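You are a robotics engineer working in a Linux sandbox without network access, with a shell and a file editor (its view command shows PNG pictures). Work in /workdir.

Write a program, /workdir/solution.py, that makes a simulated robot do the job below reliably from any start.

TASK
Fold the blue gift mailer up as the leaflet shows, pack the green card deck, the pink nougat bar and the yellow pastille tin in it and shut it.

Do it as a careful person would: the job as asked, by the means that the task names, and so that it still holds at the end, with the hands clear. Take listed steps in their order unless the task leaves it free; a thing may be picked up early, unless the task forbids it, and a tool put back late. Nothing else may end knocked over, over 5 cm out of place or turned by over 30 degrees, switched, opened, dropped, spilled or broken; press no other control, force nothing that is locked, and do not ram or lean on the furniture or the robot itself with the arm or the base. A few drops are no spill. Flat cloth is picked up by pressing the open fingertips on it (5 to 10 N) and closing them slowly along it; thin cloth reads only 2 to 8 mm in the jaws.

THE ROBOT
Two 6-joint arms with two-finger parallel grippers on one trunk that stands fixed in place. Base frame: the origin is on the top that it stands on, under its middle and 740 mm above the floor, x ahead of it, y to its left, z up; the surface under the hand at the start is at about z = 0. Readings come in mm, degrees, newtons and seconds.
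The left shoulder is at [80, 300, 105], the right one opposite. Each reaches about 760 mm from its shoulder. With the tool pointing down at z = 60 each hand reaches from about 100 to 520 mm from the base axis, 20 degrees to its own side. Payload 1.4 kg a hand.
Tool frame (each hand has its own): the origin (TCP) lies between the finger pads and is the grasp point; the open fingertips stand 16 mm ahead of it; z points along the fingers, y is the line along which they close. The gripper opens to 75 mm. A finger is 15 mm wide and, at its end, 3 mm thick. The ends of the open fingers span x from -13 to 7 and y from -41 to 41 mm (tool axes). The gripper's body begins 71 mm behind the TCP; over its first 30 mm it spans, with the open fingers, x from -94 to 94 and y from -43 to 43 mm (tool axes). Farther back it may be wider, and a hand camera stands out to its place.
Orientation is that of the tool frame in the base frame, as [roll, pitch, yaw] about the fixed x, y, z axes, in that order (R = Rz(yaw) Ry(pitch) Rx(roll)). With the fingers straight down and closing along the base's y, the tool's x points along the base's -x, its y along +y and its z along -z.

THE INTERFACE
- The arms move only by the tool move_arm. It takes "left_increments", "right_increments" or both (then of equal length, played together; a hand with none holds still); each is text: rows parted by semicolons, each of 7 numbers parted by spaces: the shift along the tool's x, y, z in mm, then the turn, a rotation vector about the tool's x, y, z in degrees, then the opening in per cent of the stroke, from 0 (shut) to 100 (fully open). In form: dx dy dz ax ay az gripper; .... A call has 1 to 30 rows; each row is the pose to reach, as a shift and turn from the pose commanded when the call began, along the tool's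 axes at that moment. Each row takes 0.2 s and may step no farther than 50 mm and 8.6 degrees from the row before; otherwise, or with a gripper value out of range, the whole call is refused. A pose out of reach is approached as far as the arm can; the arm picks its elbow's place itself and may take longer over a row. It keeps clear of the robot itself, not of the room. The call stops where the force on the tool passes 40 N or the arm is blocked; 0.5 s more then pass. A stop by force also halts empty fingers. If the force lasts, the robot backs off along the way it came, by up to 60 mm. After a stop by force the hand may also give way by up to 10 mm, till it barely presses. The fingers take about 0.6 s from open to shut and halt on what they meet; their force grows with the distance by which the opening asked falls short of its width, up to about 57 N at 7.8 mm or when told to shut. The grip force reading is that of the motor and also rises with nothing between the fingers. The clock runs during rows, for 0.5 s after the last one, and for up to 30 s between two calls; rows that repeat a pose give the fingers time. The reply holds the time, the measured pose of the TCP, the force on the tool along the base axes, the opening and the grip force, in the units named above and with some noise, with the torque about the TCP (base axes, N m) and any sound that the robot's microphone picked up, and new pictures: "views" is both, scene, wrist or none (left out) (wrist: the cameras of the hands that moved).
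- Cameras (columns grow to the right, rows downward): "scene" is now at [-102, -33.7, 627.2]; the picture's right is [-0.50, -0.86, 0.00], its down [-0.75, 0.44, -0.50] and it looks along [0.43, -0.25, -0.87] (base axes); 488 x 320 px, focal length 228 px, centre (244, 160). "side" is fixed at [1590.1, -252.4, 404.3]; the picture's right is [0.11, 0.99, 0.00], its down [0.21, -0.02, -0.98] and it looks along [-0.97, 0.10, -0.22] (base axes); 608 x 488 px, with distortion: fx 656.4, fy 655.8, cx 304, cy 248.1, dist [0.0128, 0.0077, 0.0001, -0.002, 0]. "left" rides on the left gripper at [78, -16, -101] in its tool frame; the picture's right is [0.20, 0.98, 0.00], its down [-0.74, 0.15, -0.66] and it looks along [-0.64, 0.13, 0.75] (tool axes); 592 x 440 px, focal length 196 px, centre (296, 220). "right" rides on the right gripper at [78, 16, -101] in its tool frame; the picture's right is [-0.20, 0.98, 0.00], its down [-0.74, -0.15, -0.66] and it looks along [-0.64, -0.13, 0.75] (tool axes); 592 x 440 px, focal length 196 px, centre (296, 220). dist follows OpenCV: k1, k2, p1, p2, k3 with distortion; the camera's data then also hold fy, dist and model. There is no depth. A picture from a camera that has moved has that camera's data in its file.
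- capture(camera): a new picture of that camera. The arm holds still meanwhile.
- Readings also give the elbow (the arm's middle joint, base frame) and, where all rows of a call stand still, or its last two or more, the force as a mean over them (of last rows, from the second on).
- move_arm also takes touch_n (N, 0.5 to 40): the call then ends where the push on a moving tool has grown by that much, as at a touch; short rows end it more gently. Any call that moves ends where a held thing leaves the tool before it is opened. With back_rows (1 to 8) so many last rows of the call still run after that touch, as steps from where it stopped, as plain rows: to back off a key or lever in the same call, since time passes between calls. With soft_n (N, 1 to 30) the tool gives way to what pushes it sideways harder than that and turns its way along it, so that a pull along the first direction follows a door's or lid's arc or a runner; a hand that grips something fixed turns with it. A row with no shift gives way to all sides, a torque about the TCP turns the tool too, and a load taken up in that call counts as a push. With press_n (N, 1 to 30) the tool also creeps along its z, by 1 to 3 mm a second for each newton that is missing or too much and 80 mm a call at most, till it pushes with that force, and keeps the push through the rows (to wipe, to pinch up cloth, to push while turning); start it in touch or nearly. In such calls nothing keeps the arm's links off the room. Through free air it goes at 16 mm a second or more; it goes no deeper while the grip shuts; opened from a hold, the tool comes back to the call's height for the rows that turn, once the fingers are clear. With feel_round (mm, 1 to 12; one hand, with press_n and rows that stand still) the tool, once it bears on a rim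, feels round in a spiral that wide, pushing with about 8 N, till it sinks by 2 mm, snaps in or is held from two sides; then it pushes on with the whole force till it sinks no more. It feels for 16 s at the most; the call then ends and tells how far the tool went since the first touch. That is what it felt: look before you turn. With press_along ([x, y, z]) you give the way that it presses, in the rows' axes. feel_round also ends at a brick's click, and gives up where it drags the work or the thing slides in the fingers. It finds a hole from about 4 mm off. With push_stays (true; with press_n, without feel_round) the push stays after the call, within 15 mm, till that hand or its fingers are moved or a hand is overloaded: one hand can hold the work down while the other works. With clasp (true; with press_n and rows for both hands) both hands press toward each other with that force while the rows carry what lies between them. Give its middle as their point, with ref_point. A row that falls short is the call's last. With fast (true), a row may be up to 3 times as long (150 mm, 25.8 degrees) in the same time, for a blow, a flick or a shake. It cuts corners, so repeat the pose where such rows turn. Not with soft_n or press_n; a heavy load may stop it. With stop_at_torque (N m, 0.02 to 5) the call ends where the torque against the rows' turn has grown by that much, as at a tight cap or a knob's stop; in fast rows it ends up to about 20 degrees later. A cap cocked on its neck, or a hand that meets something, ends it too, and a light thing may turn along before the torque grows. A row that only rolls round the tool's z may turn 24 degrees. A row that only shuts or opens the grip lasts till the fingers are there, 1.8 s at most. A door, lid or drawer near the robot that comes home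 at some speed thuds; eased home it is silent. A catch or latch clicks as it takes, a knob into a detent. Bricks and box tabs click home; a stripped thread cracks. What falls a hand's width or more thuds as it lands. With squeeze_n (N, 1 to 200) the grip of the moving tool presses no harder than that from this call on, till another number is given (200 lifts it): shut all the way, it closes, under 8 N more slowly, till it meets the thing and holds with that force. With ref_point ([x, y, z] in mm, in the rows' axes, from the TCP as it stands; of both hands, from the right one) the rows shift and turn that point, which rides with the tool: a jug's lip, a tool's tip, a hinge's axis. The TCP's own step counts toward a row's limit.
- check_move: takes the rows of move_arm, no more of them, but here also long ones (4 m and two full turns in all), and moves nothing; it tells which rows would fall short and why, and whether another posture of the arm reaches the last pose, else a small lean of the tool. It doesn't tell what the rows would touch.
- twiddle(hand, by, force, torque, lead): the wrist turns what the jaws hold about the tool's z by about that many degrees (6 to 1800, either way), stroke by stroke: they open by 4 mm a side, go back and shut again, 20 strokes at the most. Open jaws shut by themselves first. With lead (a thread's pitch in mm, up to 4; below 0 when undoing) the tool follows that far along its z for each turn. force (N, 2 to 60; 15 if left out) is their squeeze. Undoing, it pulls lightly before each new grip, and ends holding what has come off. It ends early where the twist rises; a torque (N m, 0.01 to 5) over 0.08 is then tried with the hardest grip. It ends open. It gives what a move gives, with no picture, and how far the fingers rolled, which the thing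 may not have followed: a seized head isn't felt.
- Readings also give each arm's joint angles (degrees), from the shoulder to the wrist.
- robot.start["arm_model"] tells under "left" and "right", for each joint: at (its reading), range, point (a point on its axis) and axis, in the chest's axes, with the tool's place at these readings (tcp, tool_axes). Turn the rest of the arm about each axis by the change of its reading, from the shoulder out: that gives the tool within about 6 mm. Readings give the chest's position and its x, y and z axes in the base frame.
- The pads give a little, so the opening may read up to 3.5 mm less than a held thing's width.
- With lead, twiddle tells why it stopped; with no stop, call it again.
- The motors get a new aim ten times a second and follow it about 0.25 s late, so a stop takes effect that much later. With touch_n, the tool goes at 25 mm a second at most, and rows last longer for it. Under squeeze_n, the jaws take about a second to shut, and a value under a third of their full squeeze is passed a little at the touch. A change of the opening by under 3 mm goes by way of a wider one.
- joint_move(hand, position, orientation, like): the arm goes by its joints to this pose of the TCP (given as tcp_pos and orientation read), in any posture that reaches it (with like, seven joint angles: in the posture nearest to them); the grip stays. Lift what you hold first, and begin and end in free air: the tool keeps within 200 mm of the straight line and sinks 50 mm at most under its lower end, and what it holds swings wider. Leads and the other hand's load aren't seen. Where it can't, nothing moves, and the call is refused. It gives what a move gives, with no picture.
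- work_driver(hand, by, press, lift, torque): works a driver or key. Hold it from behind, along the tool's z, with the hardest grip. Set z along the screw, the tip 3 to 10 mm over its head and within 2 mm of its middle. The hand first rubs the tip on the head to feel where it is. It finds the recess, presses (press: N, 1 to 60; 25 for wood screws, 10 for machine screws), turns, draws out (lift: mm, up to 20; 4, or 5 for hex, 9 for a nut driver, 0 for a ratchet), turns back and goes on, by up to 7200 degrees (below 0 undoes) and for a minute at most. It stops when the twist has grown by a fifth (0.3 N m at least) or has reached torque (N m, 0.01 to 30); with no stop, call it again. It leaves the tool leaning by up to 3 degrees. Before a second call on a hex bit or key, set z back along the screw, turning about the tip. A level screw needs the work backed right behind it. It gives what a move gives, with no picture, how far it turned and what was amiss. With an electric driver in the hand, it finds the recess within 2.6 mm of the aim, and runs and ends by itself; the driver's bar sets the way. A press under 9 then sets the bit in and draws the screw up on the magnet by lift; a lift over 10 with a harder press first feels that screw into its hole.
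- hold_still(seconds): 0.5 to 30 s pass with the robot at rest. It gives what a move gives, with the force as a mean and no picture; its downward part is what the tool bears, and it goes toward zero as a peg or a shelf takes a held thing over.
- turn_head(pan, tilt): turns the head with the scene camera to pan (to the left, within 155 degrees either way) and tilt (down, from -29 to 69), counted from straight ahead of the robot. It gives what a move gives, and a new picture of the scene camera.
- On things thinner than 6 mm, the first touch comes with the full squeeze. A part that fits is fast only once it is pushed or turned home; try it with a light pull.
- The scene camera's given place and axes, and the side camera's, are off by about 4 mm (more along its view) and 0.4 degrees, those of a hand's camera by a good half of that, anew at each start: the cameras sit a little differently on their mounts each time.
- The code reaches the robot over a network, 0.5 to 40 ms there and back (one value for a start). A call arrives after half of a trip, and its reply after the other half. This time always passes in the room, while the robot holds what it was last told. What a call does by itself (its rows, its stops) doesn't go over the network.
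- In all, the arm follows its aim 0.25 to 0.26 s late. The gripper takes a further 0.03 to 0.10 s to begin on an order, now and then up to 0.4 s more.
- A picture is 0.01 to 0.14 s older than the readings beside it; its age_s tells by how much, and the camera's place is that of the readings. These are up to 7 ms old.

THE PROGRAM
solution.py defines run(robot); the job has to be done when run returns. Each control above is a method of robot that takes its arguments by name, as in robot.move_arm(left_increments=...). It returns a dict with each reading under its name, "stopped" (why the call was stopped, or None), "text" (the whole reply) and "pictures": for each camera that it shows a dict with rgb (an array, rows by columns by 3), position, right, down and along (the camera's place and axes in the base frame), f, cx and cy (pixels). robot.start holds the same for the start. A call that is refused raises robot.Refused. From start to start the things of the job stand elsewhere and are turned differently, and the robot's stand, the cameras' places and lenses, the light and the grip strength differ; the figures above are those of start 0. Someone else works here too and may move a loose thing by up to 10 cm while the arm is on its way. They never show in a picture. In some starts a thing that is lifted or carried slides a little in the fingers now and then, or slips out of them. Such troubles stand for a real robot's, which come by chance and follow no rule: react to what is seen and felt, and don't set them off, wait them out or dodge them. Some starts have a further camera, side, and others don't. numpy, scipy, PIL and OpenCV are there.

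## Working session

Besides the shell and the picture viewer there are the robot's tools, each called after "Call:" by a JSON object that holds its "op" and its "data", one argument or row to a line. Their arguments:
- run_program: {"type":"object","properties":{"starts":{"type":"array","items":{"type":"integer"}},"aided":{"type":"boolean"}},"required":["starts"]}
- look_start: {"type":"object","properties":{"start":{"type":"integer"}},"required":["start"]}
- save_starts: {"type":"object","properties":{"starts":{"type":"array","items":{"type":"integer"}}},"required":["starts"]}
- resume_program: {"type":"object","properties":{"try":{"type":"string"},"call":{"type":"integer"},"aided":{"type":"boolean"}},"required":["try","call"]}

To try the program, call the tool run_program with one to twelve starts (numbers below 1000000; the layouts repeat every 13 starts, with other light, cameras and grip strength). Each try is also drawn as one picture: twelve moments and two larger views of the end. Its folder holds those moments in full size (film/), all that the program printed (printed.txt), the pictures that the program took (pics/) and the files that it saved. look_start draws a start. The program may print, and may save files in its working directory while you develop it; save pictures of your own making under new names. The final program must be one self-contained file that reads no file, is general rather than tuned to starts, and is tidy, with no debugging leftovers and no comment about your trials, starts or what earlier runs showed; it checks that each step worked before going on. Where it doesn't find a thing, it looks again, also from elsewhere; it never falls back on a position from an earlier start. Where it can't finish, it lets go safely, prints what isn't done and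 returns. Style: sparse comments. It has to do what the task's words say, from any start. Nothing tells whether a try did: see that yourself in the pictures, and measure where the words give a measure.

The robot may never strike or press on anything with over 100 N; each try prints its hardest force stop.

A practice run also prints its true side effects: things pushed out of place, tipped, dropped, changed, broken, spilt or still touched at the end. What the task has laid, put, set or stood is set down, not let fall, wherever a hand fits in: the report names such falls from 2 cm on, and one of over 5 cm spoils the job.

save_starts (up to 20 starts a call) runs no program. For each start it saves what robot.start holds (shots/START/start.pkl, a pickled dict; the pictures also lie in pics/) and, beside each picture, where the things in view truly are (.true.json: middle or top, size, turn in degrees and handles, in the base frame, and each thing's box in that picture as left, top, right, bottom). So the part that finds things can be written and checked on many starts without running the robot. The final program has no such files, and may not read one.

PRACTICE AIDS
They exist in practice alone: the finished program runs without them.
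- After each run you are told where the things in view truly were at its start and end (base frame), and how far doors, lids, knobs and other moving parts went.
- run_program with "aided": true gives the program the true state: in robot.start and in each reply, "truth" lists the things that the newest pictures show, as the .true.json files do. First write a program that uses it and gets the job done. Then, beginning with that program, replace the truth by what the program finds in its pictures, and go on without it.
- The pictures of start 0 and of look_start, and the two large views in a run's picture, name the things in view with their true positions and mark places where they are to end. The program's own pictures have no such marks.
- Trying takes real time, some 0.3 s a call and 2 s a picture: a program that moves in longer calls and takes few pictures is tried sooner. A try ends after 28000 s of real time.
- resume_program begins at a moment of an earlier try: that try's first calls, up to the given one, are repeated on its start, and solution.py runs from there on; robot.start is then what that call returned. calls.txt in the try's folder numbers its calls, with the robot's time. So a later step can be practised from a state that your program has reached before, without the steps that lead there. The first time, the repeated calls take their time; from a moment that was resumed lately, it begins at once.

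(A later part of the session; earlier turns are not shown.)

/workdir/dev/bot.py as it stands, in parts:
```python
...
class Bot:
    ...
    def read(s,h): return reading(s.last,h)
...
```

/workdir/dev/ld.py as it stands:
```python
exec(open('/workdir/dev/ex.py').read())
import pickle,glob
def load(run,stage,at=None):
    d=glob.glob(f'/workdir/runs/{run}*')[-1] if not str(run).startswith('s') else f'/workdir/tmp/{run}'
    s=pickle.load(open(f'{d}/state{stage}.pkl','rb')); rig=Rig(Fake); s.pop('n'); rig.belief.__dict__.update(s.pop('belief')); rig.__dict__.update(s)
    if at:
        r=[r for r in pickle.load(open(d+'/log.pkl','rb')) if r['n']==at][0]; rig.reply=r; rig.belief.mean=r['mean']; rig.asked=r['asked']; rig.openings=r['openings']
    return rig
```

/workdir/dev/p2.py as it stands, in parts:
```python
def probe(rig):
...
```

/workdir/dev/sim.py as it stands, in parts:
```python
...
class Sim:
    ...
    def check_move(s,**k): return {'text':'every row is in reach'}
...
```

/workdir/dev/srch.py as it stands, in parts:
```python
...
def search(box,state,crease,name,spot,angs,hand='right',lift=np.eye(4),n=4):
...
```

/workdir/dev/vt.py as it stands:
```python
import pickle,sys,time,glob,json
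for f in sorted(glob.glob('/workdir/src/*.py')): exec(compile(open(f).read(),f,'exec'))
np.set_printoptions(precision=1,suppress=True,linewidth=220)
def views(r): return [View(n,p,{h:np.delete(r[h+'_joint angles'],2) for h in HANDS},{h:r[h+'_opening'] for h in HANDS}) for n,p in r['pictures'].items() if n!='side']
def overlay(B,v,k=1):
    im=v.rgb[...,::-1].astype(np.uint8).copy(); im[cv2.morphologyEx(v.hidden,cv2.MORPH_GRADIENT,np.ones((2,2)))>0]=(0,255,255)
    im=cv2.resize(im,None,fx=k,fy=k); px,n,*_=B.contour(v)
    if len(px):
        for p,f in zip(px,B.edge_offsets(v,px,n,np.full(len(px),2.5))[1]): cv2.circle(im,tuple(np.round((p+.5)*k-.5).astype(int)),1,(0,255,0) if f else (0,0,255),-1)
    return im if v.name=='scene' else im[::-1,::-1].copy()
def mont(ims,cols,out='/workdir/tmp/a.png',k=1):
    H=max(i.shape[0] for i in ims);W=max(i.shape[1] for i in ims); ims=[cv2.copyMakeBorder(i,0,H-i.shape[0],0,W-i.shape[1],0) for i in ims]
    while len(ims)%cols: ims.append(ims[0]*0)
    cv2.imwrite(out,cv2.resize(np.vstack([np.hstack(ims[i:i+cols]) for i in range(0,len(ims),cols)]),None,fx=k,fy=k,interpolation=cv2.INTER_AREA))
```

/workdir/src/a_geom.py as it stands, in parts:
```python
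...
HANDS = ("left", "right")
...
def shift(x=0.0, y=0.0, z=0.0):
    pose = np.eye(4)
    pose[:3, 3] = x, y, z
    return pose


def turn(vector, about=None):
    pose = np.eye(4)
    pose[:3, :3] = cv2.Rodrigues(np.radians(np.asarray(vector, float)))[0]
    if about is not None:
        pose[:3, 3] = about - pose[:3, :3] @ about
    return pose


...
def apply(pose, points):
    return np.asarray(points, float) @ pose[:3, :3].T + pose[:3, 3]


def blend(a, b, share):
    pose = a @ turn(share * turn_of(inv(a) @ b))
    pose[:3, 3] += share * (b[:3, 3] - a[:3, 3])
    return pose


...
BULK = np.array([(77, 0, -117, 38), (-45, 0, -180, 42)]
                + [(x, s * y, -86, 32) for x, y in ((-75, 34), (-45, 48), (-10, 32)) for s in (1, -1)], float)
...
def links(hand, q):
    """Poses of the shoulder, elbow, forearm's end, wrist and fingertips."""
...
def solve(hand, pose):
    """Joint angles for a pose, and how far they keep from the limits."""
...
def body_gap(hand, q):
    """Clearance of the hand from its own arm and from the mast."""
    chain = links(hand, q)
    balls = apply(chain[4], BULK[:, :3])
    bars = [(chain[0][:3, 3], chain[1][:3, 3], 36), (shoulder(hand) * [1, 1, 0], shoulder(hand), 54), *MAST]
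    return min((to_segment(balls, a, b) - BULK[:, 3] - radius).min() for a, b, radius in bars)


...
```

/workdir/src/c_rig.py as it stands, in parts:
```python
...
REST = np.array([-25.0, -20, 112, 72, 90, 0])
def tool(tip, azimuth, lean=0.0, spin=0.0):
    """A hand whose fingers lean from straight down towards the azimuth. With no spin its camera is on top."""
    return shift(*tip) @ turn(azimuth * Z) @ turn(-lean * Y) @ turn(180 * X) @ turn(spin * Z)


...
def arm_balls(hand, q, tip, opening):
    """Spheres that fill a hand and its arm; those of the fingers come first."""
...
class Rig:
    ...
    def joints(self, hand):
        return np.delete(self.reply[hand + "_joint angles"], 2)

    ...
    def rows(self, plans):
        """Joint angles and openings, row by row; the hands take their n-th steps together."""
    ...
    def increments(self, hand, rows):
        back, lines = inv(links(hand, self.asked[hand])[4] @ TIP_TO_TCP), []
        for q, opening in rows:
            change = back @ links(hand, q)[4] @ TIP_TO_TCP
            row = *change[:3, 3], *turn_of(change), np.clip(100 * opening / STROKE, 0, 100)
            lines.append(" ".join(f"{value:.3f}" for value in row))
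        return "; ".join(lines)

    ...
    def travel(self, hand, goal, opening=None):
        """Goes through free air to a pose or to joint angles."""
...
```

Call:
{"op": "resume_program", "data": {
  "try": "035_start3",
  "call": 140,
  "aided": true
}}

```text
start 3: the program ran to its end; ended at 284 s after 20 calls; force stops 0; side effects: gift box front is still touched; gift box left back ear is still touched; picture: runs/036_start3/film.png
truly, at the start (base frame, mm): blue gift mailer middle [184.0, 52.0, 2.0], turned -112.0 degrees; green card deck middle [422.0, 190.0, 8.0], turned 55.0 degrees; blue gift mailer inside top [188.0, 50.0, 3.0], turned -112.0 degrees; pink nougat bar middle [229.0, -412.0, 8.0], turned 85.0 degrees; yellow pastille tin middle [254.0, -214.0, 8.0], turned 125.0 degrees; mailer leaflet middle [428.0, -342.0, 133.0], turned -94.0 degrees; blue gift mailer left inner wall middle [262.0, 246.0, 2.0], turned to 0.0 degrees (shut 90.0, open 0.0); blue gift mailer left wall top middle [248.0, 209.0, 2.0], turned to 0.0 degrees (shut 90.0, open 0.0); blue gift mailer right lid wing middle [309.0, -116.0, 2.0], turned to 0.0 degrees (shut 90.0, open 0.0); blue gift mailer left back ear middle [309.0, 124.0, 2.0], turned to 0.0 degrees (shut 90.0, open 0.0); blue gift mailer left outer wall middle [233.0, 172.0, 2.0], turned to -0.0 degrees (shut 90.0, open 0.0); blue gift mailer left lid wing middle [391.0, 86.0, 2.0], turned to 0.0 degrees (shut 90.0, open 0.0); blue gift mailer right back ear middle [224.0, -87.0, 2.0], turned to 0.0 degrees (shut 90.0, open 0.0); blue gift mailer right inner wall middle [106.0, -142.0, 2.0], turned to 0.0 degrees (shut 90.0, open 0.0); blue gift mailer right wall top middle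 [121.0, -106.0, 2.0], turned to 0.0 degrees (shut 90.0, open 0.0); blue gift mailer left front ear middle [144.0, 191.0, 2.0], turned to -0.0 degrees (shut 90.0, open 0.0)
truly, at the end (base frame, mm): blue gift mailer middle [201.0, -66.0, 2.0], turned -87.0 degrees; green card deck middle [424.0, 365.0, 8.0], turned 120.0 degrees; blue gift mailer inside top [205.0, -66.0, 3.0], turned -87.0 degrees; pink nougat bar middle [229.0, -412.0, 8.0], turned 85.0 degrees; yellow pastille tin middle [73.0, -467.0, 8.0], turned 0.0 degrees; blue gift mailer left back ear middle [231.0, 22.0, 40.0], turned to 99.5 degrees (shut 90.0, open 0.0); blue gift mailer left outer wall middle [194.0, 64.0, 2.0], turned to 0.2 degrees (shut 90.0, open 0.0); blue gift mailer right front ear middle [146.0, -184.0, 36.0], turned to -0.6 degrees (shut 90.0, open 0.0); blue gift mailer front wall middle [139.0, -70.0, 37.0], turned to 76.9 degrees (shut 90.0, open 0.0); blue gift mailer left lid wing middle [265.0, 47.0, 125.0], turned to 1.3 degrees (shut 90.0, open 0.0); blue gift mailer left front ear middle [133.0, 44.0, 36.0], turned to -0.6 degrees (shut 90.0, open 0.0); blue gift mailer left wall top middle [191.0, 103.0, 2.0], turned to -0.1 degrees (shut 90.0, open 0.0); blue gift mailer back wall middle [260.0, -63.0, 38.0], turned to 82.1 degrees (shut 90.0, open 0.0); blue gift mailer right outer wall middle [209.0, -196.0, 2.0], turned to 0.4 degrees (shut 90.0, open 0.0); blue gift mailer left inner wall middle [189.0, 142.0, 2.0], turned to 0.1 degrees (shut 90.0, open 0.0); blue gift mailer lid middle [272.0, -62.0, 126.0], turned to 0.4 degrees (shut 90.0, open 0.0)
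truly, parts that move: blue gift mailer left inner wall turns from 90 (shut) to 0 (open) degrees: 0 at the start, 0 to 0.1 on the way, 0.1 at the end; blue gift mailer left wall top turns from 90 (shut) to 0 (open) degrees: 0 at the start, -0.1 to 0 on the way, -0.1 at the end; blue gift mailer right lid wing turns from 90 (shut) to 0 (open) degrees: 0 at the start, 0 to 0.9 on the way, 0.8 at the end; blue gift mailer left back ear turns from 90 (shut) to 0 (open) degrees: 0 at the start, 0 to 99.5 on the way, 99.5 at the end; blue gift mailer left outer wall turns from 90 (shut) to 0 (open) degrees: -0 at the start, -0 to 0.3 on the way, 0.2 at the end; blue gift mailer left lid wing turns from 90 (shut) to 0 (open) degrees: 0 at the start, 0 to 1.4 on the way, 1.3 at the end; blue gift mailer right back ear turns from 90 (shut) to 0 (open) degrees: 0 at the start, 0 to 0.7 on the way, 0.1 at the end; blue gift mailer right inner wall turns from 90 (shut) to 0 (open) degrees: 0 at the start, 0 to 0.4 on the way, 0.4 at the end
failed
```

```bash
cd /workdir && ./so 036 4 40 220; python dev/rel.py 036 158 160 left "left back ear"; rm -f tmp/a.png; ls runs/036_start3/film
```

```text
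== 4 fold the left ears in
> fold_ears left call 140 t251
 m 141 t254 l d[0 0 0] F[1 0 1] o0.0 | 224 18 2 -85 0 F76 B72
 > work_place left (205,56,-102) .. call 141 t254
 < work_place [203. -52. 0. -84.]
 > bring right [203. -52. 0. -84.] call 141 t254
 m 142 t260 r d[1 -1 0] F[0 0 -1] o34.1 | 224 18 2 -85 0
 fit 143 r 0.96 box [225.8 23.9 -84.7] err [1.8 5.9 0.3] z2 t0 F 77/76 B 73/72
 m 144 t264 r d[0 0 0] F[0 0 0] o2.6 | 224 18 2 -85 0
 m 145 t266 r d[1 0 1] F[-1 2 0] o2.6 | 202 -58 2 -85 0
 fit 147 sr 0.97 box [206. -51.3 -84.3] err [4. 6.7 0.7] z2 t0 F 77/76 B 73/71
 > fold_ear left back call 147 t266
 m 148 t269 l d[1 2 0] F[0 1 0] o0.0 | 202 -58 2 -85 0
 fit 149 l 1.00 box [204.9 -51.7 -83.6] err [2.9 6.3 1.4] z2 t0 F 77/76 B 73/71 rw 2/1
 !! 150 left row 23 (row 23: meet the other arm; short by 5.0 mm and 4.0 degrees)
 m 150 t274 l d[-2 9 2] F[0 2 1] o0.0 | 201 -66 2 -87 0 B82 lbe99
 !! 151 left row 2 (row 2: meet the other arm; short by 5.0 mm and 5.0 degrees)
 m 151 t275 l d[-2 9 2] F[0 2 0] o0.0 | 201 -66 2 -87 0
 !! 152 left row 2 (row 2: meet the other arm; short by 5.0 mm and 5.0 degrees)
 m 152 t276 l d[-2 9 2] F[0 2 1] o0.0 | 201 -66 2 -87 0
 !! 153 left row 2 (row 2: meet the other arm; short by 6.0 mm and 5.0 degrees)
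 m 153 t277 l d[-2 9 2] F[0 2 0] o0.0 | 201 -66 2 -87 0
 !! 154 left row 2 (row 2: meet the other arm; short by 5.0 mm and 5.0 degrees)
 m 154 t278 l d[-2 9 2] F[0 2 -1] o0.0 | 201 -66 2 -87 0
 !! 155 left row 2 (row 2: meet the other arm; short by 6.0 mm and 5.0 degrees)
 m 155 t279 l d[-2 9 2] F[1 1 2] o0.0 | 201 -66 2 -87 0
 !! 156 left row 1 (row 1: meet the other arm; short by 3.0 mm and 2.0 degrees)
 m 156 t280 l d[-2 9 2] F[1 2 1] o0.0 | 201 -66 2 -87 0
 !! 157 left row 2 (row 2: meet the other arm; short by 3.0 mm and 3.0 degrees)
 m 157 t281 l d[-2 9 2] F[0 2 1] o0.0 | 201 -66 2 -87 0
 !! 158 left row 2 (row 2: meet the other arm; short by 4.0 mm and 2.0 degrees)
 m 158 t282 l d[-2 9 2] F[0 2 0] o0.0 | 201 -66 2 -87 0
 !! 159 left row 2 (row 2: meet the other arm; short by 2.0 mm and 3.0 degrees)
 m 159 t283 l d[-2 9 2] F[1 2 1] o0.0 | 201 -66 2 -87 0
 !! 160 left row 2 (row 2: meet the other arm; short by 2.0 mm and 3.0 degrees)
 m 160 t284 l d[-2 9 2] F[0 2 1] o0.0 | 201 -66 2 -87 0
FAILED ['run:1760', '<lambda>:1679', 'fold_ears:1615', 'fold_ear:1600', 'go:797', 'move:790'] Trouble('a move ended early: out of reach')
end t283.5 {} box [204.9 -51.7 -83.6] err [3.9 14.3 3.4] z2 t0 F 77/77 B 73/82 lbe -0/100 rw 2/1
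items ([424.0, 365.0, 8.0], 120.0, 0) ([229.0, -412.0, 8.0], 85.0, 0) ([73.0, -467.0, 8.0], 0.0, 0)
158 99 tip [-120.1   93.9   -5.1] goal [-120.1   92.3    4.5] dq [-2.2 -8.   6.9 -5.6 -4.7  0.6] F [ 0.9  0.4 -1.7]
      l0-lbe -1 [-133.  113.] l2-lbe -2 [-138.  109.] r0-F 2 [  68. -127.] r2-F -2 [  42. -127.]
159 100 tip [-120.    93.9   -5.2] goal [-120.1   92.3    4.5] dq [-2.2 -8.   6.9 -5.6 -4.7  0.6] F [ 1.2  1.4 -1.9]
      l0-lbe -1 [-133.  113.] l2-lbe -2 [-138.  109.] r0-F 2 [  68. -127.] r2-F -2 [  42. -127.]
160 100 tip [-120.    93.9   -5.2] goal [-120.1   92.3    4.5] dq [-2.2 -8.   6.9 -5.6 -4.7  0.6] F [ 0.7  0.7 -2.2]
      l0-lbe -1 [-133.  113.] l2-lbe -2 [-138.  109.] r0-F 2 [  68. -127.] r2-F -2 [  42. -127.]
00_43s.png
01_56s.png
02_80s.png
03_94s.png
04_112s.png
05_127s.png
06_154s.png
07_176s.png
08_209s.png
09_235s.png
10_266s.png
11_284s.png
```

```bash
cd /workdir && cat dev/ld.py dev/ex.py; sed -n 60,150p src/a_geom.py; cat > tmp/q.py <<'E'
exec(open('/workdir/dev/ld.py').read()); np.set_printoptions(precision=1,suppress=True,linewidth=200)
L=pickle.load(open('runs/036_start3/log.pkl','rb'))
r=L[-1]
print(r['text'][:1500])
B={}
for h in HANDS:
    q=np.delete(r[h+'_joint angles'],2); B[h]=arm_balls(h,q,links(h,q)[4],r[h+'_opening']); print(h,q,r[h+'_elbow'],[l[:3,3] for l in links(h,q)])
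D=norm(B['left'][:,None,:3]-B['right'][None,:,:3],axis=2)-B['left'][:,None,3]-B['right'][None,:,3]
for k in np.argsort(D.ravel())[:8]:
    i,j=np.unravel_index(k,D.shape); print(i,j,D[i,j],B['left'][i],B['right'][j])
E
python tmp/q.py
```

```text
exec(open('/workdir/dev/ex.py').read())
import pickle,glob
def load(run,stage,at=None):
    d=glob.glob(f'/workdir/runs/{run}*')[-1] if not str(run).startswith('s') else f'/workdir/tmp/{run}'
    s=pickle.load(open(f'{d}/state{stage}.pkl','rb')); rig=Rig(Fake); s.pop('n'); rig.belief.__dict__.update(s.pop('belief')); rig.__dict__.update(s)
    if at:
        r=[r for r in pickle.load(open(d+'/log.pkl','rb')) if r['n']==at][0]; rig.reply=r; rig.belief.mean=r['mean']; rig.asked=r['asked']; rig.openings=r['openings']
    return rig
exec(open('/workdir/dev/vt.py').read())
class Fake: start={**{h+'_joint angles':np.insert(REST,2,0) for h in HANDS},**{h+'_opening':0 for h in HANDS}}
def mkrig(leaf=None):
    r=Rig(Fake)
    r.belief.hand=lambda h,q,e=None: links(h,q)[4]; r.belief.aim=solve
    if leaf:
        import pickle; P,h=pickle.load(open('/workdir/dev/leaf4.pkl','rb')); r.fixtures.append((shift(leaf[0]-290,leaf[1]-4)@P,h))
    return r
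def chart(title,f,xs=range(180,301,40),ys=range(-140,201,20)):
    print(title); print('   ',*['%3d'%(y/10) for y in ys])
    for x in xs: print(x,*['%3s'%(lambda e:'.' if e<3 else int(min(e,99)))(f(x,y)) for y in ys])
from scipy.spatial import ConvexHull
np.set_printoptions(precision=1,suppress=True,linewidth=200)
DENSE={n:(lambda e:np.vstack([e.mean(0)+(e-e.mean(0))*f for f in (1,.85,.7,.55,.4,.25,.1)]))(SAMPLES[OWNERS==k]) for k,n in enumerate(PANELS)}
_H={}
def gaps(hand,pose,angles,opening=0,lim=10):
    """pose in box frame"""
    if (hand,opening) not in _H: _H[hand,opening]=[ConvexHull(s).equations for s in hand_shapes(hand,opening)]
    P=fold(angles,inv(pose)); o={}
    for n,e in DENSE.items():
        p=apply(P[n],e)
        for part,E in zip(('fin','heel','fin','heel','palm','wrist','cam','brk'),_H[hand,opening]):
            g=(p@E[:,:3].T+E[:,3]).max(1).min()-1.5; k=part+'-'+''.join(w[0] for w in n.split()) if ' ' in n else part+'-'+n
            if g<min(lim,o.get(k,99)): o[k]=int(round(g))
    return o

def turn_of(pose):
    return Rotation.from_matrix(pose[:3, :3]).as_rotvec(degrees=True)


def planar(x, y, yaw):
    return shift(x, y) @ turn(yaw * Z)


def apply(pose, points):
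    return np.asarray(points, float) @ pose[:3, :3].T + pose[:3, 3]


def blend(a, b, share):
    pose = a @ turn(share * turn_of(inv(a) @ b))
    pose[:3, 3] += share * (b[:3, 3] - a[:3, 3])
    return pose


def cuboid(xs, ys, zs):
    return np.array(list(itertools.product(xs, ys, zs)), float)


def to_segment(points, a, b):
    share = np.clip((points - a) @ (b - a) / ((b - a) @ (b - a)), 0, 1)
    return norm(points - a - share[:, None] * (b - a), axis=1)


# ---------------------------------------------------------------- the arms

LOW = np.array([-148.0, -88, 2, -88, 2, -118])
HIGH = np.array([173.0, 118, 175, 88, 178, 118])
UPPER, FORE, WRIST = 264.0, np.array([-60.0, 0, 245]), 74.0
WRIST_TO_TIP = np.array([45.0, 0, 182.3])
TIP_TO_TCP = shift(-1, 0, -16)
STROKE = 75.0
MAST = [(30 * X, 600 * Z - 182 * X, 21), (0 * Z, 80 * Z, 36)]
# Sections of a finger: z, least x and thickness.
FINGER = [(0, -5, 1.5), (-16, -15, 3.5), (-27, -25, 5.5), (-56, -57, 16), (-70, -93, 21), (-80, -93, 21)]
# Spheres round the camera, the wrist and the housing, which the robot keeps off its own body.
BULK = np.array([(77, 0, -117, 38), (-45, 0, -180, 42)]
                + [(x, s * y, -86, 32) for x, y in ((-75, 34), (-45, 48), (-10, 32)) for s in (1, -1)], float)


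def shoulder(hand):
    return np.array([60.0, -300 * SIGN[hand], 105.1])


def links(hand, q):
    """Poses of the shoulder, elbow, forearm's end, wrist and fingertips."""
    s = SIGN[hand]
    chain = [shift(*shoulder(hand)) @ turn(s * q[0] * Z) @ shift(20) @ turn(q[1] * Y)]
    chain.append(chain[-1] @ shift(z=UPPER) @ turn(q[2] * Y))
    chain.append(chain[-1] @ shift(*FORE) @ turn(q[3] * Y))
    chain.append(chain[-1] @ shift(z=WRIST))
    chain.append(chain[-1] @ turn(s * (q[4] - 90) * X) @ turn(s * q[5] * Z) @ shift(*WRIST_TO_TIP))
    return chain


def solve(hand, pose):
    """Joint angles for a pose, and how far they keep from the limits."""
    s = SIGN[hand]
    wrist = apply(pose, -WRIST_TO_TIP) - shoulder(hand)
    swing = heading(wrist)
    back = turn(-swing * Z)
    rest = back @ pose
    pitch = heading(rest[[2, 0], 2]) % 360
    rest = turn(-pitch * Y) @ rest
    side = heading([rest[2, 2], -rest[1, 2]])
    roll = heading((turn(-side * X) @ rest)[:2, 0])
    x, _, z = apply(back, wrist) - [20 + WRIST * sin(pitch), 0, WRIST * cos(pitch)]
    span, fore = np.hypot(x, z), norm(FORE)
    bend = np.degrees(np.arccos(np.clip((span ** 2 - UPPER ** 2 - fore ** 2) / (2 * UPPER * fore), -1, 1)))
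    lift = heading([z, x]) - heading([UPPER + fore * cos(bend), fore * sin(bend)])
    elbow = bend - heading(FORE[[2, 0]])
    q = np.array([s * swing, lift, elbow, pitch - lift - elbow, 90 + s * side, s * roll])
    return q, min((q - LOW).min(), (HIGH - q).min(), (UPPER + fore - 6 - span) / 2)


def body_gap(hand, q):
    """Clearance of the hand from its own arm and from the mast."""
    chain = links(hand, q)
    balls = apply(chain[4], BULK[:, :3])
    bars = [(chain[0][:3, 3], chain[1][:3, 3], 36), (shoulder(hand) * [1, 1, 0], shoulder(hand), 54), *MAST]
    return min((to_segment(balls, a, b) - BULK[:, 3] - radius).min() for a, b, radius in bars)


def hand_shapes(hand, opening):
    """Corners of the convex parts of a hand in its own frame."""
    shapes = []
    for s, sections in itertools.product((1, -1), (FINGER[:4], FINGER[3:])):
clock: 283.5
left_tcp_pos: [207.6, 27.0, 60.4]
left_orientation: [141.7, 41.4, 96.0]
left_contact_force: [0.3, 2.3, 0.6]
left_wrist_torque: [-0.03, -0.02, -0.01]
left_opening: 0.0
left_grip_force: 44.2
left_joint angles: [80.3, -12.7, 0.0, 145.2, 4.0, 125.8, -3.4]
left_elbow: [54.0, 337.1, 362.9]
left hand out of reach, approached as far as the arm can: row 2 (row 2: the arm would meet the other arm; short by 2.0 mm and 3.0 degrees)
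right_tcp_pos: [152.1, -143.3, 65.0]
right_orientation: [-167.9, 4.9, -82.8]
right_contact_force: [0.4, -1.1, 0.7]
right_wrist_torque: [0.08, 0.04, -0.16]
right_opening: 2.6
right_grip_force: 34.8
right_joint angles: [73.5, -19.8, 0.0, 134.9, 55.6, 99.1, -23.8]
right_elbow: [39.9, -367.0, 353.0]
left joints allow a turn about the tool's z of: [120.0, -130.0]
chest position: [0.1, -0.1, 105.1]
chest axes: [[1.0, 0.0, 0.0], [0.0, 1.0, 0.0], [0.0, 0.0, 1.0]]
head pan, tilt: [0.0, 61.9]
left [ 80.3 -12.7 145.2   4.  125.8  -3.4] [54.0, 337.1, 362.9] [array([ 63.4, 280.3, 105.1]), array([ 53.6, 337.5, 362.6]), array([ 90.9, 119.5, 241.4]), array([ 99.4,  69.3, 187.7]), array([218.2,  20.5,  50.6])]
right [ 73.5 -19.8 134.9  55.6  99.1 -23.8] [39.9, -367.0, 353.0] [array([  65.7, -280.8,  105.1]), array([  40.3, -366.6,  353.5]), array([ 110.5, -129.4,  303.9]), array([ 113.9, -118. ,  230.9]), array([ 155.3, -142.8,   49.4])]
22 22 25.30444455413523 [141.5  -8.2 146.8  20. ] [152.2 -72.2 154.1  20. ]
22 23 28.261067647191766 [141.5  -8.2 146.8  20. ] [126.9 -74.9 148.7  20. ]
22 21 28.79642343345793 [141.5  -8.2 146.8  20. ] [140.8 -70.  135.6  14. ]
21 22 30.73330418339434 [164.2  -9.1 146.1  14. ] [152.2 -72.2 154.1  20. ]
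22 10 35.81584725751523 [141.5  -8.2 146.8  20. ] [118.9 -72.4 130.9  14. ]
23 22 37.3447641257161 [160.7   4.5 158.8  20. ] [152.2 -72.2 154.1  20. ]
21 21 38.0726158461121 [164.2  -9.1 146.1  14. ] [140.8 -70.  135.6  14. ]
22 24 40.040466228932345 [141.5  -8.2 146.8  20. ] [101.7 -77.6 143.3  20. ]
```

View /workdir/runs/036_start3/film/11_284s.png

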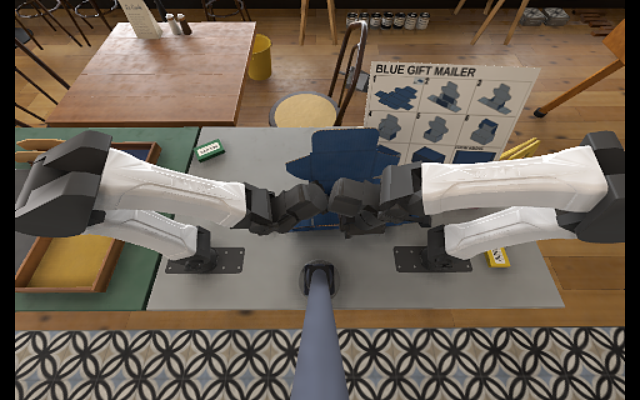

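```bash
cd /workdir && cat >> tmp/q.py <<'E'
K={h:np.c_[apply(links(h,np.delete(r[h+'_joint angles'],2))[4],BULK[:,:3]),BULK[:,3]] for h in HANDS}
D=norm(K['left'][:,None,:3]-K['right'][None,:,:3],axis=2)-K['left'][:,None,3]-K['right'][None,:,3]
print(D)
E
python tmp/q.py | tail -9; ls dev; grep -l check_move dev/*.py; grep -rh "other arm" runs/*/out.txt | cut -c1-120 | sort | uniq | head -20
```

```text
22 24 40.040466228932345 [141.5  -8.2 146.8  20. ] [101.7 -77.6 143.3  20. ]
[[297.  216.2 154.7 151.4 184.6 180.4 213.7 211.2]
 [224.  107.2  85.1  86.2 116.8 118.1 147.7 148.5]
 [186.7  95.6  79.4  36.9 109.9  60.8 126.4  98.7]
 [149.4  68.8  17.8   1.7  49.8  34.   73.   64.6]
 [216.7 128.  103.9  65.3 135.2  89.4 153.5 127.2]
 [169.1  96.2  28.8  27.9  59.7  58.7  86.6  86. ]
 [234.1 150.8 109.7  81.7 141.4 108.  163.2 143.9]
 [205.3 132.5  66.8  61.3  97.   90.7 123.6 120. ]]
bot.py
dry.py
e1.py
e10.py
e2.py
e3.py
e4.py
e5.py
e6.py
e7.py
e8.py
e9.py
ex.py
kin.py
ld.py
leaf4.pkl
lib0.py
mont.py
p1.py
p2.py
rel.py
sim.py
srch.py
t1.py
t2.py
t3.py
t4.py
t5.py
t6.py
t7.py
t8.py
t9.py
trace.py
vis0.py
vt.py
x3.py
dev/dry.py
dev/e1.py
dev/e10.py
dev/sim.py
   NOTE {'left hand out of reach, approached as far as the arm can': 'row 13 (row 13: the arm would meet the other arm; 
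   NOTE {'left hand out of reach, approached as far as the arm can': 'row 2 (row 2: the arm would meet the other arm; sh
  !! 150 left  row 23 (row 23: meet the other arm; short by 5.0 mm and 4.0 degrees)
  !! 151 left  row 2 (row 2: meet the other arm; short by 5.0 mm and 5.0 degrees)
  !! 152 left  row 2 (row 2: meet the other arm; short by 5.0 mm and 5.0 degrees)
  !! 153 left  row 2 (row 2: meet the other arm; short by 6.0 mm and 5.0 degrees)
  !! 154 left  row 2 (row 2: meet the other arm; short by 5.0 mm and 5.0 degrees)
  !! 155 left  row 2 (row 2: meet the other arm; short by 6.0 mm and 5.0 degrees)
  !! 156 left  row 1 (row 1: meet the other arm; short by 3.0 mm and 2.0 degrees)
  !! 157 left  row 2 (row 2: meet the other arm; short by 3.0 mm and 3.0 degrees)
  !! 158 left  row 2 (row 2: meet the other arm; short by 4.0 mm and 2.0 degrees)
  !! 159 left  row 2 (row 2: meet the other arm; short by 2.0 mm and 3.0 degrees)
  !! 160 left  row 2 (row 2: meet the other arm; short by 2.0 mm and 3.0 degrees)
  !! 26 {'left hand out of reach, approached as far as the arm can': 'row 19 (row 19: the arm would meet the other arm; 
  !! 27 {'left hand out of reach, approached as far as the arm can': 'row 2 (row 2: the arm would meet the other arm; sh
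  !! 28 {'left hand out of reach, approached as far as the arm can': 'row 2 (row 2: the arm would meet the other arm; sh
 !! 37 {'right hand out of reach, approached as far as the arm can': 'row 24 (row 24: the arm would meet the other arm; 
 !! 38 {'right hand out of reach, approached as far as the arm can': 'row 2 (row 2: the arm would meet the other arm; sh
 !! 39 {'right hand out of reach, approached as far as the arm can': 'row 2 (row 2: the arm would meet the other arm; sh
 veto 101 right left row 5: the arm would meet the other arm; short by 20.0 mm and 6.0 degr
```

```bash
cd /workdir && cat dev/e10.py | head -60; grep -n "other arm\|def check_move\|short by\|body_gap" dev/sim.py | cut -c1-220; grep -A12 "def hand_shapes" src/a_geom.py; grep -A10 "def arm_shapes" src/*.py
```

```text
def run(robot):
    import time
    b=Bot(robot); rng=np.random.default_rng(int(robot.start['pictures']['scene']['f']*10)); D=[]
    def probe(h,p,R):
        c,C=b.cmd[h]
        try: r=robot.check_move(**{h+'_increments':' '.join('%.2f'%x for x in np.r_[C.T@(p-c),rv(C.T@R),b.grip[h]])})
        except robot.Refused as e: r={'text':'REF '+str(e)}
        D.append((h,dict(b.cmd),dict(b.grip),p,R,r['text']))
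    try:
        b.took(robot.turn_head(pan=0,tilt=62),'head')
        b.jump('right',*fk('right',[0,-25,115,70,90,0])); b.jump('left',*fk('left',[0,-25,115,70,90,0])); b.snap('scene')
        t=time.time()
        for q0 in([50,-20,130,50,90,0],[50,-20,130,50,90,90],[50,-20,130,50,90,-90]):
            b.jump('right',*fk('right',q0)); n=0
            while n<25:
                p=np.array([rng.uniform(-20,200),rng.uniform(-330,30),rng.uniform(40,220)]); R=vr(rng.normal(0,25,3))@b.cmd['right'][1]
                if ik('right',p,R)[1]>2: probe('right',p,R); n+=1
        b.jump('right',*fk('right',[0,-25,115,70,90,0]))
        for q0 in([60,-5,115,40,90,0],[60,-5,110,60,90,rng.choice([-90,90])]):
            b.jump('left',*fk('left',q0)); b.jump('right',*fk('right',[35,-20,125,50,90,0])); n=0; b.snap('scene'); b.snap('left'); b.snap('right')
            while n<35:
                p=b.cmd['left'][0]+rng.normal(0,70,3)+[0,20,30]; R=vr(rng.normal(0,20,3))@b.cmd['right'][1]@rz(rng.uniform(-90,90))
                if ik('right',p,R)[1]>2 and p[2]>20: probe('right',p,R); n+=1
        say('secs',time.time()-t)
    finally: b.save(); pickle.dump(D,open('probe.pkl','wb'))
172:                if mg<0 or body_gap(h,q)<-6: more[h+' hand out of reach, approached as far as the arm can']=f'row {i+1} q {q} gap {body_gap(h,q):.0f}'; continue
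186:    def check_move(s,**k): return {'text':'every row is in reach'}
def hand_shapes(hand, opening):
    """Corners of the convex parts of a hand in its own frame."""
    shapes = []
    for s, sections in itertools.product((1, -1), (FINGER[:4], FINGER[3:])):
        shapes.append(np.vstack([cuboid((x, 5 - z / 40), (s * opening / 2, s * (opening / 2 + thick)), (z,))
                                 for z, x, thick in sections]))
    shapes.append(cuboid((-95, 7), (-43, 43), (-111, -80)))
    shapes.append(np.array([(32 * cos(a) - 45, 32 * sin(a), z) for a in range(0, 360, 45) for z in (-215, -111)]))
    shapes.append(cuboid((66, 100), (-20, 20), (-145, -110)) + 16 * SIGN[hand] * Y)
    shapes.append(cuboid((-20, 70), (-5, 5), (-140, -125)) + 10 * SIGN[hand] * Y)
    return shapes


src/a_geom.py:def arm_shapes(hand, q):
src/a_geom.py-    chain = links(hand, q)
src/a_geom.py-    return [apply(chain[0], cuboid((-34, 34), (-36, 36), (-40, UPPER))),
src/a_geom.py-            apply(chain[1], cuboid((-90, 34), (-42, 42), (-34, 60))),
src/a_geom.py-            apply(chain[1], cuboid((-92, -28), (-34, 34), (0, 275))),
src/a_geom.py-            apply(chain[3], cuboid((-32, 78), (-34, 34), (-WRIST - 30, 32))),
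src/a_geom.py-            cuboid((-42, 42), (-42, 42), (-105, 0)) + shoulder(hand)]
src/a_geom.py-
src/a_geom.py-
src/a_geom.py-# ---------------------------------------------------------------- the mailer
src/a_geom.py-
```

```bash
cd /workdir && cat > dev/x_arms.py <<'E'


def probe_arms(rig):
    import pickle
    rng, D = np.random.default_rng(1), []
    def bulk(h, q, o): 
        P = links(h, q)[4]; b = arm_balls(h, q, P, o)
        return np.vstack([np.c_[apply(P, BULK[:, :3]), BULK[:, 3]], b])
    def gap(ql, qr, ol, orr):
        a, b = bulk("left", ql, ol), bulk("right", qr, orr)
        return (norm(a[:, None, :3] - b[:, :3], axis=2) - a[:, 3:] - b[:, 3]).min()
    try:
        for pose, ol, orr in [(tool((260, 30, 130), -90, 10, 0), 0, 0), (tool((260, 30, 130), -90, 10, 180), 0, 0), (tool((280, 20, 130), -90, 30, 90), 0, 0), (tool((280, 0, 150), -90, 60, 90), 0, 0),
                              (tool((280, 0, 150), -70, 70, 170), 0, 0), (tool((280, 20, 130), -90, 30, 90), 75, 75), (tool((280, 0, 150), -90, 60, 120), 40, 0)]:
            ql, m = solve("left", pose)
            if m < 1:
                pose = pose @ turn(180 * Z); ql, m = solve("left", pose)
            if m < 1: continue
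            rig.travel("right", REST, orr); rig.travel("left", ql, ol); n = 0
            start = np.array([25., -15, 120, 55, 90, 0]); rig.travel("right", start)
            for _ in range(6000):
                P = tool(pose[:3, 3] + rng.uniform((-120, -330, -50), (120, -150, 120)), rng.normal(80, 50), rng.uniform(0, 70), rng.uniform(0, 360))
                q, m = solve("right", P)
                if m < 3 or body_gap("right", q) < 10 or min(gap(ql, solve("right", blend(links("right", start)[4], P, s))[0], ol, orr) for s in (.4, .6, .8, 1)) < 35: continue
                d = next((d for d in range(0, 250, 6) if gap(ql, solve("right", shift(y=d) @ P)[0], ol, orr) < 30), None)
                if d is None: continue
                sol = [solve("right", shift(y=d + 2 * i) @ P) for i in range(29)]
                if min(m for _, m in sol) < 2 or min(body_gap("right", q) for q, _ in sol) < 8: continue
                qs = [q] + [q for q, _ in sol]
                r = rig.robot.check_move(right_increments=rig.increments("right", [(q, orr) for q in qs]))
                D.append((rig.joints("left"), ql, ol, orr, qs, r["text"])); n += 1
                if n >= 60: break
    finally:
        pickle.dump(D, open("probe.pkl", "wb"))
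STAGES = [("probe", probe_arms)]
E
./mk 0 0 x=dev/x_arms.py
```

```text
(no output)
```

Call:
{"op": "run_program", "data": {
  "starts": [0],
  "aided": true
}}

```text
start 0: the program ran to its end; ended at 69 s after 442 calls; force stops 0; side effects: none; picture: runs/037_start0/film.png
truly, at the start (base frame, mm): blue gift mailer middle [360.0, -104.0, 2.0], turned 152.0 degrees; green card deck middle [375.0, -514.0, 8.0], turned 117.0 degrees; blue gift mailer inside top [358.0, -108.0, 3.0], turned 152.0 degrees; pink nougat bar middle [83.0, -114.0, 8.0], turned 102.0 degrees; yellow pastille tin middle [129.0, 108.0, 8.0], turned 101.0 degrees; blue gift mailer left lid wing middle [371.0, -314.0, 2.0], turned to 0.0 degrees (shut 90.0, open 0.0); blue gift mailer left back ear middle [418.0, -237.0, 2.0], turned to 0.0 degrees (shut 90.0, open 0.0); blue gift mailer lid middle [275.0, -262.0, 2.0], turned to -0.0 degrees (shut 90.0, open 0.0); blue gift mailer back wall middle [317.0, -184.0, 2.0], turned to -0.0 degrees (shut 90.0, open 0.0); blue gift mailer left outer wall middle [475.0, -166.0, 2.0], turned to -0.0 degrees (shut 90.0, open 0.0); blue gift mailer left wall top middle [510.0, -185.0, 2.0], turned to 0.0 degrees (shut 90.0, open 0.0); blue gift mailer tuck flap middle [235.0, -337.0, 2.0], turned to -0.0 degrees (shut 90.0, open 0.0); blue gift mailer left inner wall middle [544.0, -204.0, 2.0], turned to 0.0 degrees (shut 90.0, open 0.0); blue gift mailer right lid wing middle [179.0, -210.0, 2.0], turned to 0.0 degrees (shut 90.0, open 0.0); blue gift mailer left front ear middle [503.0, -80.0, 2.0], turned to -0.0 degrees (shut 90.0, open 0.0); blue gift mailer right back ear middle [218.0, -129.0, 2.0], turned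 to 0.0 degrees (shut 90.0, open 0.0)
truly, at the end (base frame, mm): blue gift mailer middle [360.0, -104.0, 2.0], turned 152.0 degrees; green card deck middle [375.0, -514.0, 8.0], turned 117.0 degrees; blue gift mailer inside top [358.0, -108.0, 3.0], turned 152.0 degrees; pink nougat bar middle [83.0, -114.0, 8.0], turned 102.0 degrees; yellow pastille tin middle [129.0, 108.0, 8.0], turned 101.0 degrees; blue gift mailer back wall middle [317.0, -184.0, 2.0], turned to -0.0 degrees (shut 90.0, open 0.0); blue gift mailer lid middle [275.0, -262.0, 2.0], turned to -0.0 degrees (shut 90.0, open 0.0); blue gift mailer right back ear middle [218.0, -129.0, 2.0], turned to 0.0 degrees (shut 90.0, open 0.0); blue gift mailer right lid wing middle [179.0, -210.0, 2.0], turned to 0.0 degrees (shut 90.0, open 0.0); blue gift mailer right front ear middle [302.0, 28.0, 2.0], turned to -0.0 degrees (shut 90.0, open 0.0); blue gift mailer right outer wall middle [246.0, -43.0, 2.0], turned to -0.0 degrees (shut 90.0, open 0.0); blue gift mailer right wall top middle [211.0, -24.0, 2.0], turned to 0.0 degrees (shut 90.0, open 0.0); blue gift mailer left back ear middle [418.0, -237.0, 2.0], turned to 0.0 degrees (shut 90.0, open 0.0); blue gift mailer left lid wing middle [371.0, -314.0, 2.0], turned to 0.0 degrees (shut 90.0, open 0.0); blue gift mailer tuck flap middle [235.0, -337.0, 2.0], turned to -0.0 degrees (shut 90.0, open 0.0); blue gift mailer right inner wall middle [176.0, -5.0, 2.0], turned to 0.0 degrees (shut 90.0, open 0.0)
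truly, parts that move: blue gift mailer left lid wing turns from 90 (shut) to 0 (open) degrees: 0 at the start, 0 to 0 on the way, 0 at the end; blue gift mailer left back ear turns from 90 (shut) to 0 (open) degrees: 0 at the start, 0 to 0 on the way, 0 at the end; blue gift mailer lid turns from 90 (shut) to 0 (open) degrees: -0 at the start, -0 to -0 on the way, -0 at the end; blue gift mailer back wall turns from 90 (shut) to 0 (open) degrees: -0 at the start, -0 to -0 on the way, -0 at the end; blue gift mailer left outer wall turns from 90 (shut) to 0 (open) degrees: -0 at the start, -0 to -0 on the way, -0 at the end; blue gift mailer left wall top turns from 90 (shut) to 0 (open) degrees: 0 at the start, 0 to 0 on the way, 0 at the end; blue gift mailer tuck flap turns from 90 (shut) to 0 (open) degrees: -0 at the start, -0 to -0 on the way, -0 at the end; blue gift mailer left inner wall turns from 90 (shut) to 0 (open) degrees: 0 at the start, 0 to 0 on the way, 0 at the end
```

```bash
cd /workdir && cat > tmp/q.py <<'E'
exec(open('/workdir/dev/ld.py').read())
D=pickle.load(open('runs/037_start0/probe.pkl','rb')); print(len(D)); print(D[0][5][:400])
S=[]
for qm,ql,ol,orr,qs,t in D:
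    m=re.findall(r'row (\d+): the arm would meet the other',t)
    if m and int(m[0])>2: S.append((qm,ol,orr,qs[int(m[0])-1]))
    elif m: S.append(None)
print(len(S),sum(s is None for s in S)); S=[s for s in S if s]
pickle.dump(S,open('tmp/S.pkl','wb'))
import collections
G=collections.defaultdict(list)
for ql,ol,orr,qr in S:
    K={h:np.vstack([np.c_[apply(links(h,q)[4],BULK[:,:3]),BULK[:,3]],arm_balls(h,q,links(h,q)[4],o)]) for h,q,o in(('left',ql,ol),('right',qr,orr))}
    d=norm(K['left'][:,None,:3]-K['right'][None,:,:3],axis=2)-K['left'][:,None,3]-K['right'][None,:,3]
    i,j=np.unravel_index(d.argmin(),d.shape); G[min(i,j),max(i,j),ol].append(d.min())
for k,v in sorted(G.items()): print(*map(int,k),len(v),'%.0f %.0f %.0f'%(min(v),np.median(v),max(v)),end=' | ')
E
python tmp/q.py
```

```text
420
right hand would fall short: row 2, 3, 4, 5, 6, 7, 8, 9, 10, 11, 12, 13, 14, 15, 16, 17, 18, 19, 20, 21, 22, 23, 24, 25, 26, 27, 28, 29, 30 (row 2: the arm would meet the other arm; short by 21.0 mm and 0.0 degrees; no clear posture reaches the last pose from here)
41 3
0 2 0 4 -1 10 20 | 0 3 0 2 -3 7 17 | 0 31 0 1 -10 -10 -10 | 1 2 0 3 -15 -7 16 | 1 3 0 2 15 19 24 | 1 4 0 1 12 12 12 | 1 5 75 1 16 16 16 | 1 47 0 1 2 2 2 | 2 2 0 2 11 12 13 | 2 3 0 1 5 5 5 | 2 4 0 2 -10 -7 -4 | 2 6 0 5 -9 -5 17 | 2 31 0 1 6 6 6 | 3 3 0 1 -18 -18 -18 | 3 4 0 3 7 13 13 | 3 5 0 1 -6 -6 -6 | 3 6 0 1 -1 -1 -1 | 3 8 0 1 5 5 5 | 3 9 0 1 -20 -20 -20 | 3 31 0 1 -0 -0 -0 | 5 7 0 1 -1 -1 -1 | 5 7 75 1 -3 -3 -3 | 7 7 0 1 4 4 4 | 
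```

```bash
cd /workdir && python - <<'E'
import pickle,re,collections
D=pickle.load(open('runs/037_start0/probe.pkl','rb'))
C=collections.Counter(re.sub(r'[\d., ]{2,}',' ',d[5])[:200] for d in D)
for k,v in C.most_common(8): print(v,k)
E
```

```text
378 every row is in reach
16 right hand would fall short: row (row : the arm would meet the other arm; short by mm and degrees; no clear posture reaches the last pose from here; it does with the tool turned by [ ] degrees about t
15 right hand would fall short: row (row : the arm would meet the other arm; short by mm and degrees; no clear posture reaches the last pose from here; it does with the tool turned by [ - ] degrees about
4 right hand would fall short: row (row : the arm would meet the other arm; short by mm and degrees; no clear posture reaches the last pose from here)
3 right hand would fall short: row (row : the arm would meet the other arm; short by mm and degrees; no clear posture reaches the last pose from here; it does with the tool turned by [ - - ] degrees abo
2 right hand would fall short: row (row : the arm would meet the other arm; short by mm and degrees; no clear posture reaches the last pose from here; it does with the tool turned by [- - - ] degrees ab
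1 right hand would fall short: row (row : the arm would meet the robot's body; short by mm and degrees; another posture of the arm reaches the last pose)
1 right hand would fall short: row (row : the arm would meet the other arm; short by mm and degrees; no clear posture reaches the last pose from here; it does with the tool turned by [- ] degrees about 
```

```bash
cd /workdir && cat > tmp/q.py <<'E'
exec(open('/workdir/dev/ld.py').read())
D=pickle.load(open('runs/037_start0/probe.pkl','rb'))
def gaps2(ql,ol,orr,qr):
    o=[]
    for f in (lambda h,q,o:np.c_[apply(links(h,q)[4],BULK[:,:3]),BULK[:,3]], lambda h,q,o:arm_balls(h,q,links(h,q)[4],o)):
        a,b=f('left',ql,ol),f('right',qr,orr)
        d=norm(a[:,None,:3]-b[None,:,:3],axis=2)-a[:,None,3]-b[None,:,3]
        o+=[d.min(),*np.unravel_index(d.argmin(),d.shape)]
    return o
F=[];S=[]
for n,(qm,ql,ol,orr,qs,t) in enumerate(D):
    m=re.findall(r'row (\d+): the arm would meet the other',t)
    if 'every' in t: F.append([n,*gaps2(qm,ol,orr,qs[-1])])
    elif m and int(m[0])>2: S.append([n,*gaps2(qm,ol,orr,qs[int(m[0])-1])])
F=np.array(F);S=np.array(S)
print(np.percentile(F[:,1],[0,2,5,10,25,50,75]),np.percentile(F[:,4],[0,2,5,10,25,50,75]))
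print(F[np.argsort(F[:,1])[:12]].round().astype(int).tolist())
print(S.round().astype(int).tolist())
E
python tmp/q.py
```

```text
[-30.6 -28.8 -27.4 -25.7 -22.5 -15.1   1. ] [-28.4 -19.6 -14.9 -12.1  -4.7   4.7  16.9]
[[45, -31, 3, 2, -11, 22, 10], [321, -30, 0, 3, -22, 39, 22], [89, -30, 3, 3, -11, 22, 22], [319, -29, 5, 4, -2, 20, 9], [176, -29, 7, 2, 3, 31, 24], [61, -29, 3, 6, 2, 22, 33], [364, -29, 5, 2, -7, 21, 10], [322, -29, 5, 4, -5, 20, 9], [221, -29, 5, 2, 15, 25, 24], [25, -29, 3, 6, 8, 22, 33], [121, -28, 0, 3, -10, 39, 22], [294, -28, 3, 2, 1, 20, 10]]
[[9, -9, 2, 6, 14, 22, 39], [20, 5, 2, 3, 18, 24, 21], [21, -5, 2, 0, -3, 34, 39], [27, 13, 3, 4, 31, 10, 24], [35, -1, 2, 0, 20, 24, 39], [38, 9, 3, 2, 20, 24, 10], [41, -9, 2, 6, 12, 24, 5], [42, 2, 3, 3, 11, 21, 22], [43, 5, 2, 0, 19, 35, 39], [44, 20, 2, 0, 43, 24, 39], [48, 17, 3, 0, 25, 22, 39], [50, 13, 3, 4, 46, 22, 35], [52, -3, 1, 2, -9, 22, 3], [58, 16, 1, 2, 41, 36, 24], [60, -5, 2, 6, 23, 24, 33], [66, -4, 2, 4, 27, 24, 35], [73, -18, 3, 3, 6, 22, 22], [76, -7, 1, 2, 20, 22, 3], [77, 14, 2, 0, 37, 24, 39], [80, 11, 1, 4, 10, 22, 0], [81, 24, 3, 1, 35, 23, 36], [85, 11, 2, 2, 32, 10, 24], [88, -1, 3, 6, 32, 22, 33], [90, 15, 3, 1, 34, 22, 36], [96, 4, 1, 0, 9, 36, 39], [97, -10, 2, 4, 18, 22, 33], [100, 17, 2, 6, 39, 23, 33], [102, 6, 2, 6, 29, 24, 4], [103, -15, 1, 2, 10, 36, 24], [105, -3, 3, 0, 14, 22, 39], [113, 12, 1, 4, 24, 23, 1], [116, 13, 2, 2, 37, 24, 10], [118, 7, 3, 4, 33, 36, 10], [155, 4, 7, 7, 27, 11, 17], [157, -1, 7, 5, 34, 15, 22], [255, -6, 5, 3, 34, 28, 22], [308, 16, 5, 1, 30, 20, 36], [343, -3, 7, 5, -3, 15, 17]]
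```

```bash
cd /workdir && cat > tmp/q.py <<'E'
exec(open('/workdir/dev/ld.py').read())
from scipy.optimize import least_squares
D=pickle.load(open('runs/037_start0/probe.pkl','rb'))
A=[]
for n,(qm,ql,ol,orr,qs,t) in enumerate(D):
    m=re.findall(r'row (\d+): the arm would meet the other arm; short by ([\d.]+)',t)
    if 'every' in t: A+=[(qm,ol,orr,qs[k],0) for k in(-1,-8)]
    elif m and int(m[0][0])>2:
        A.append((qm,ol,orr,qs[int(m[0][0])-1],1)); rows=re.search(r'short: row ([\d, ]+)',t)[1].replace(',',' ').split(); print((n,rows[0],rows[-1],len(rows),m[0][1]),end='')
print()
hit=np.array([a[4] for a in A])>0; shut=np.array([a[1]==0 for a in A])
PL=np.array([links('left',a[0])[4] for a in A]); PR=np.array([links('right',a[3])[4] for a in A])
BL=np.array([arm_balls('left',a[0],P,a[1])[:-6] for a,P in zip(A,PL)]); BR=np.array([arm_balls('right',a[3],P,a[2])[:-6] for a,P in zip(A,PR)])
def dd(a,b): return (norm(a[:,:,None,:3]-b[:,None,:,:3],axis=3)-a[:,:,None,3]-b[:,None,:,3]).min((1,2))
PL,PR,BL,BR,hit=[x[shut] for x in(PL,PR,BL,BR,hit)]
base=dd(BL,BR)
def g(p):
    E=p.reshape(-1,4); f=lambda P:np.concatenate([E[:,:3]@P[:,:3,:3].transpose(0,2,1)+P[:,None,:3,3],np.tile(E[:,3:],(len(P),1,1))],2)
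    a,b=f(PL),f(PR); return np.min([base+25,dd(a,BR)+8,dd(BL,b)+8,dd(a,b)],0)
def res(p):
    v=g(p); return np.r_[np.where(hit,v,np.minimum(v,0)),(p[3::4]-20)*.3]
rng=np.random.default_rng(0); out=[]
for k in range(14):
    p=np.array([[rng.uniform(-100,-20),s*rng.uniform(30,70),rng.uniform(-110,-70),20] for s in(1,-1)]).ravel()
    r=least_squares(res,p,loss='soft_l1',f_scale=3,max_nfev=30); out.append((r.cost,r.x))
out.sort(key=lambda o:o[0])
for c,x in out[:4]: print(round(c),x)
v=g(out[0][1]); print(v[hit].round(),np.sort(v[~hit])[:20].round())
E
time python tmp/q.py
```

```text
(9, '27', '30', 4, '3.0')(20, '17', '30', 14, '3.0')(21, '27', '30', 4, '3.0')(27, '9', '30', 22, '5.0')(35, '19', '30', 12, '4.0')(38, '15', '30', 16, '5.0')(41, '28', '30', 3, '5.0')(42, '18', '30', 13, '3.0')(43, '17', '30', 14, '3.0')(44, '9', '30', 22, '4.0')(48, '8', '30', 23, '5.0')(50, '12', '30', 19, '4.0')(52, '27', '30', 4, '5.0')(58, '9', '30', 22, '5.0')(60, '22', '30', 9, '4.0')(66, '28', '30', 3, '5.0')(73, '25', '30', 6, '5.0')(76, '23', '30', 8, '4.0')(77, '10', '30', 21, '4.0')(80, '13', '30', 18, '3.0')(81, '5', '30', 26, '3.0')(85, '12', '30', 19, '3.0')(88, '27', '30', 4, '4.0')(90, '8', '30', 23, '4.0')(96, '14', '30', 17, '3.0')(97, '21', '30', 10, '5.0')(100, '12', '30', 19, '4.0')(102, '21', '30', 10, '5.0')(103, '29', '30', 2, '5.0')(105, '20', '30', 11, '3.0')(113, '10', '30', 21, '5.0')(116, '13', '30', 18, '4.0')(118, '15', '30', 16, '4.0')(155, '25', '30', 6, '5.0')(157, '18', '30', 13, '4.0')(255, '21', '30', 10, '5.0')(308, '9', '30', 22, '3.0')(343, '28', '30', 3, '5.0')
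808 [-117.3   42.2 -182.3   26.1 -119.8  -50.1  -58.    -0.2]
840 [-117.7   39.9 -175.    24.4 -135.4  -61.2  -79.4   -4.7]
952 [ -92.8   41.5 -186.2   42.1  -83.2  -85.3 -150.6    5. ]
960 [ -94.1   41.  -190.2   42.8  -83.3  -82.  -148.6    6.6]
[ -2.   9.  11.  -7.  -1.  10.   7.   3.  -4.  -4.  -5.  23.  10.   9.   0.   3.   3.  11.  -5.  -3.  -1.   1.   8. -10.   3.  23.  -3.   4.  11.   2.   2.   7.   8.  52.  12.  30.] [-11.  -9.  -6.  -5.  -5.  -4.  -3.  -3.  -3.  -3.  -2.  -2.  -2.  -1.  -1.  -1.  -0.  -0.  -0.  -0.]
real	0m11.619s
user	0m11.573s
sys	0m0.129s
```

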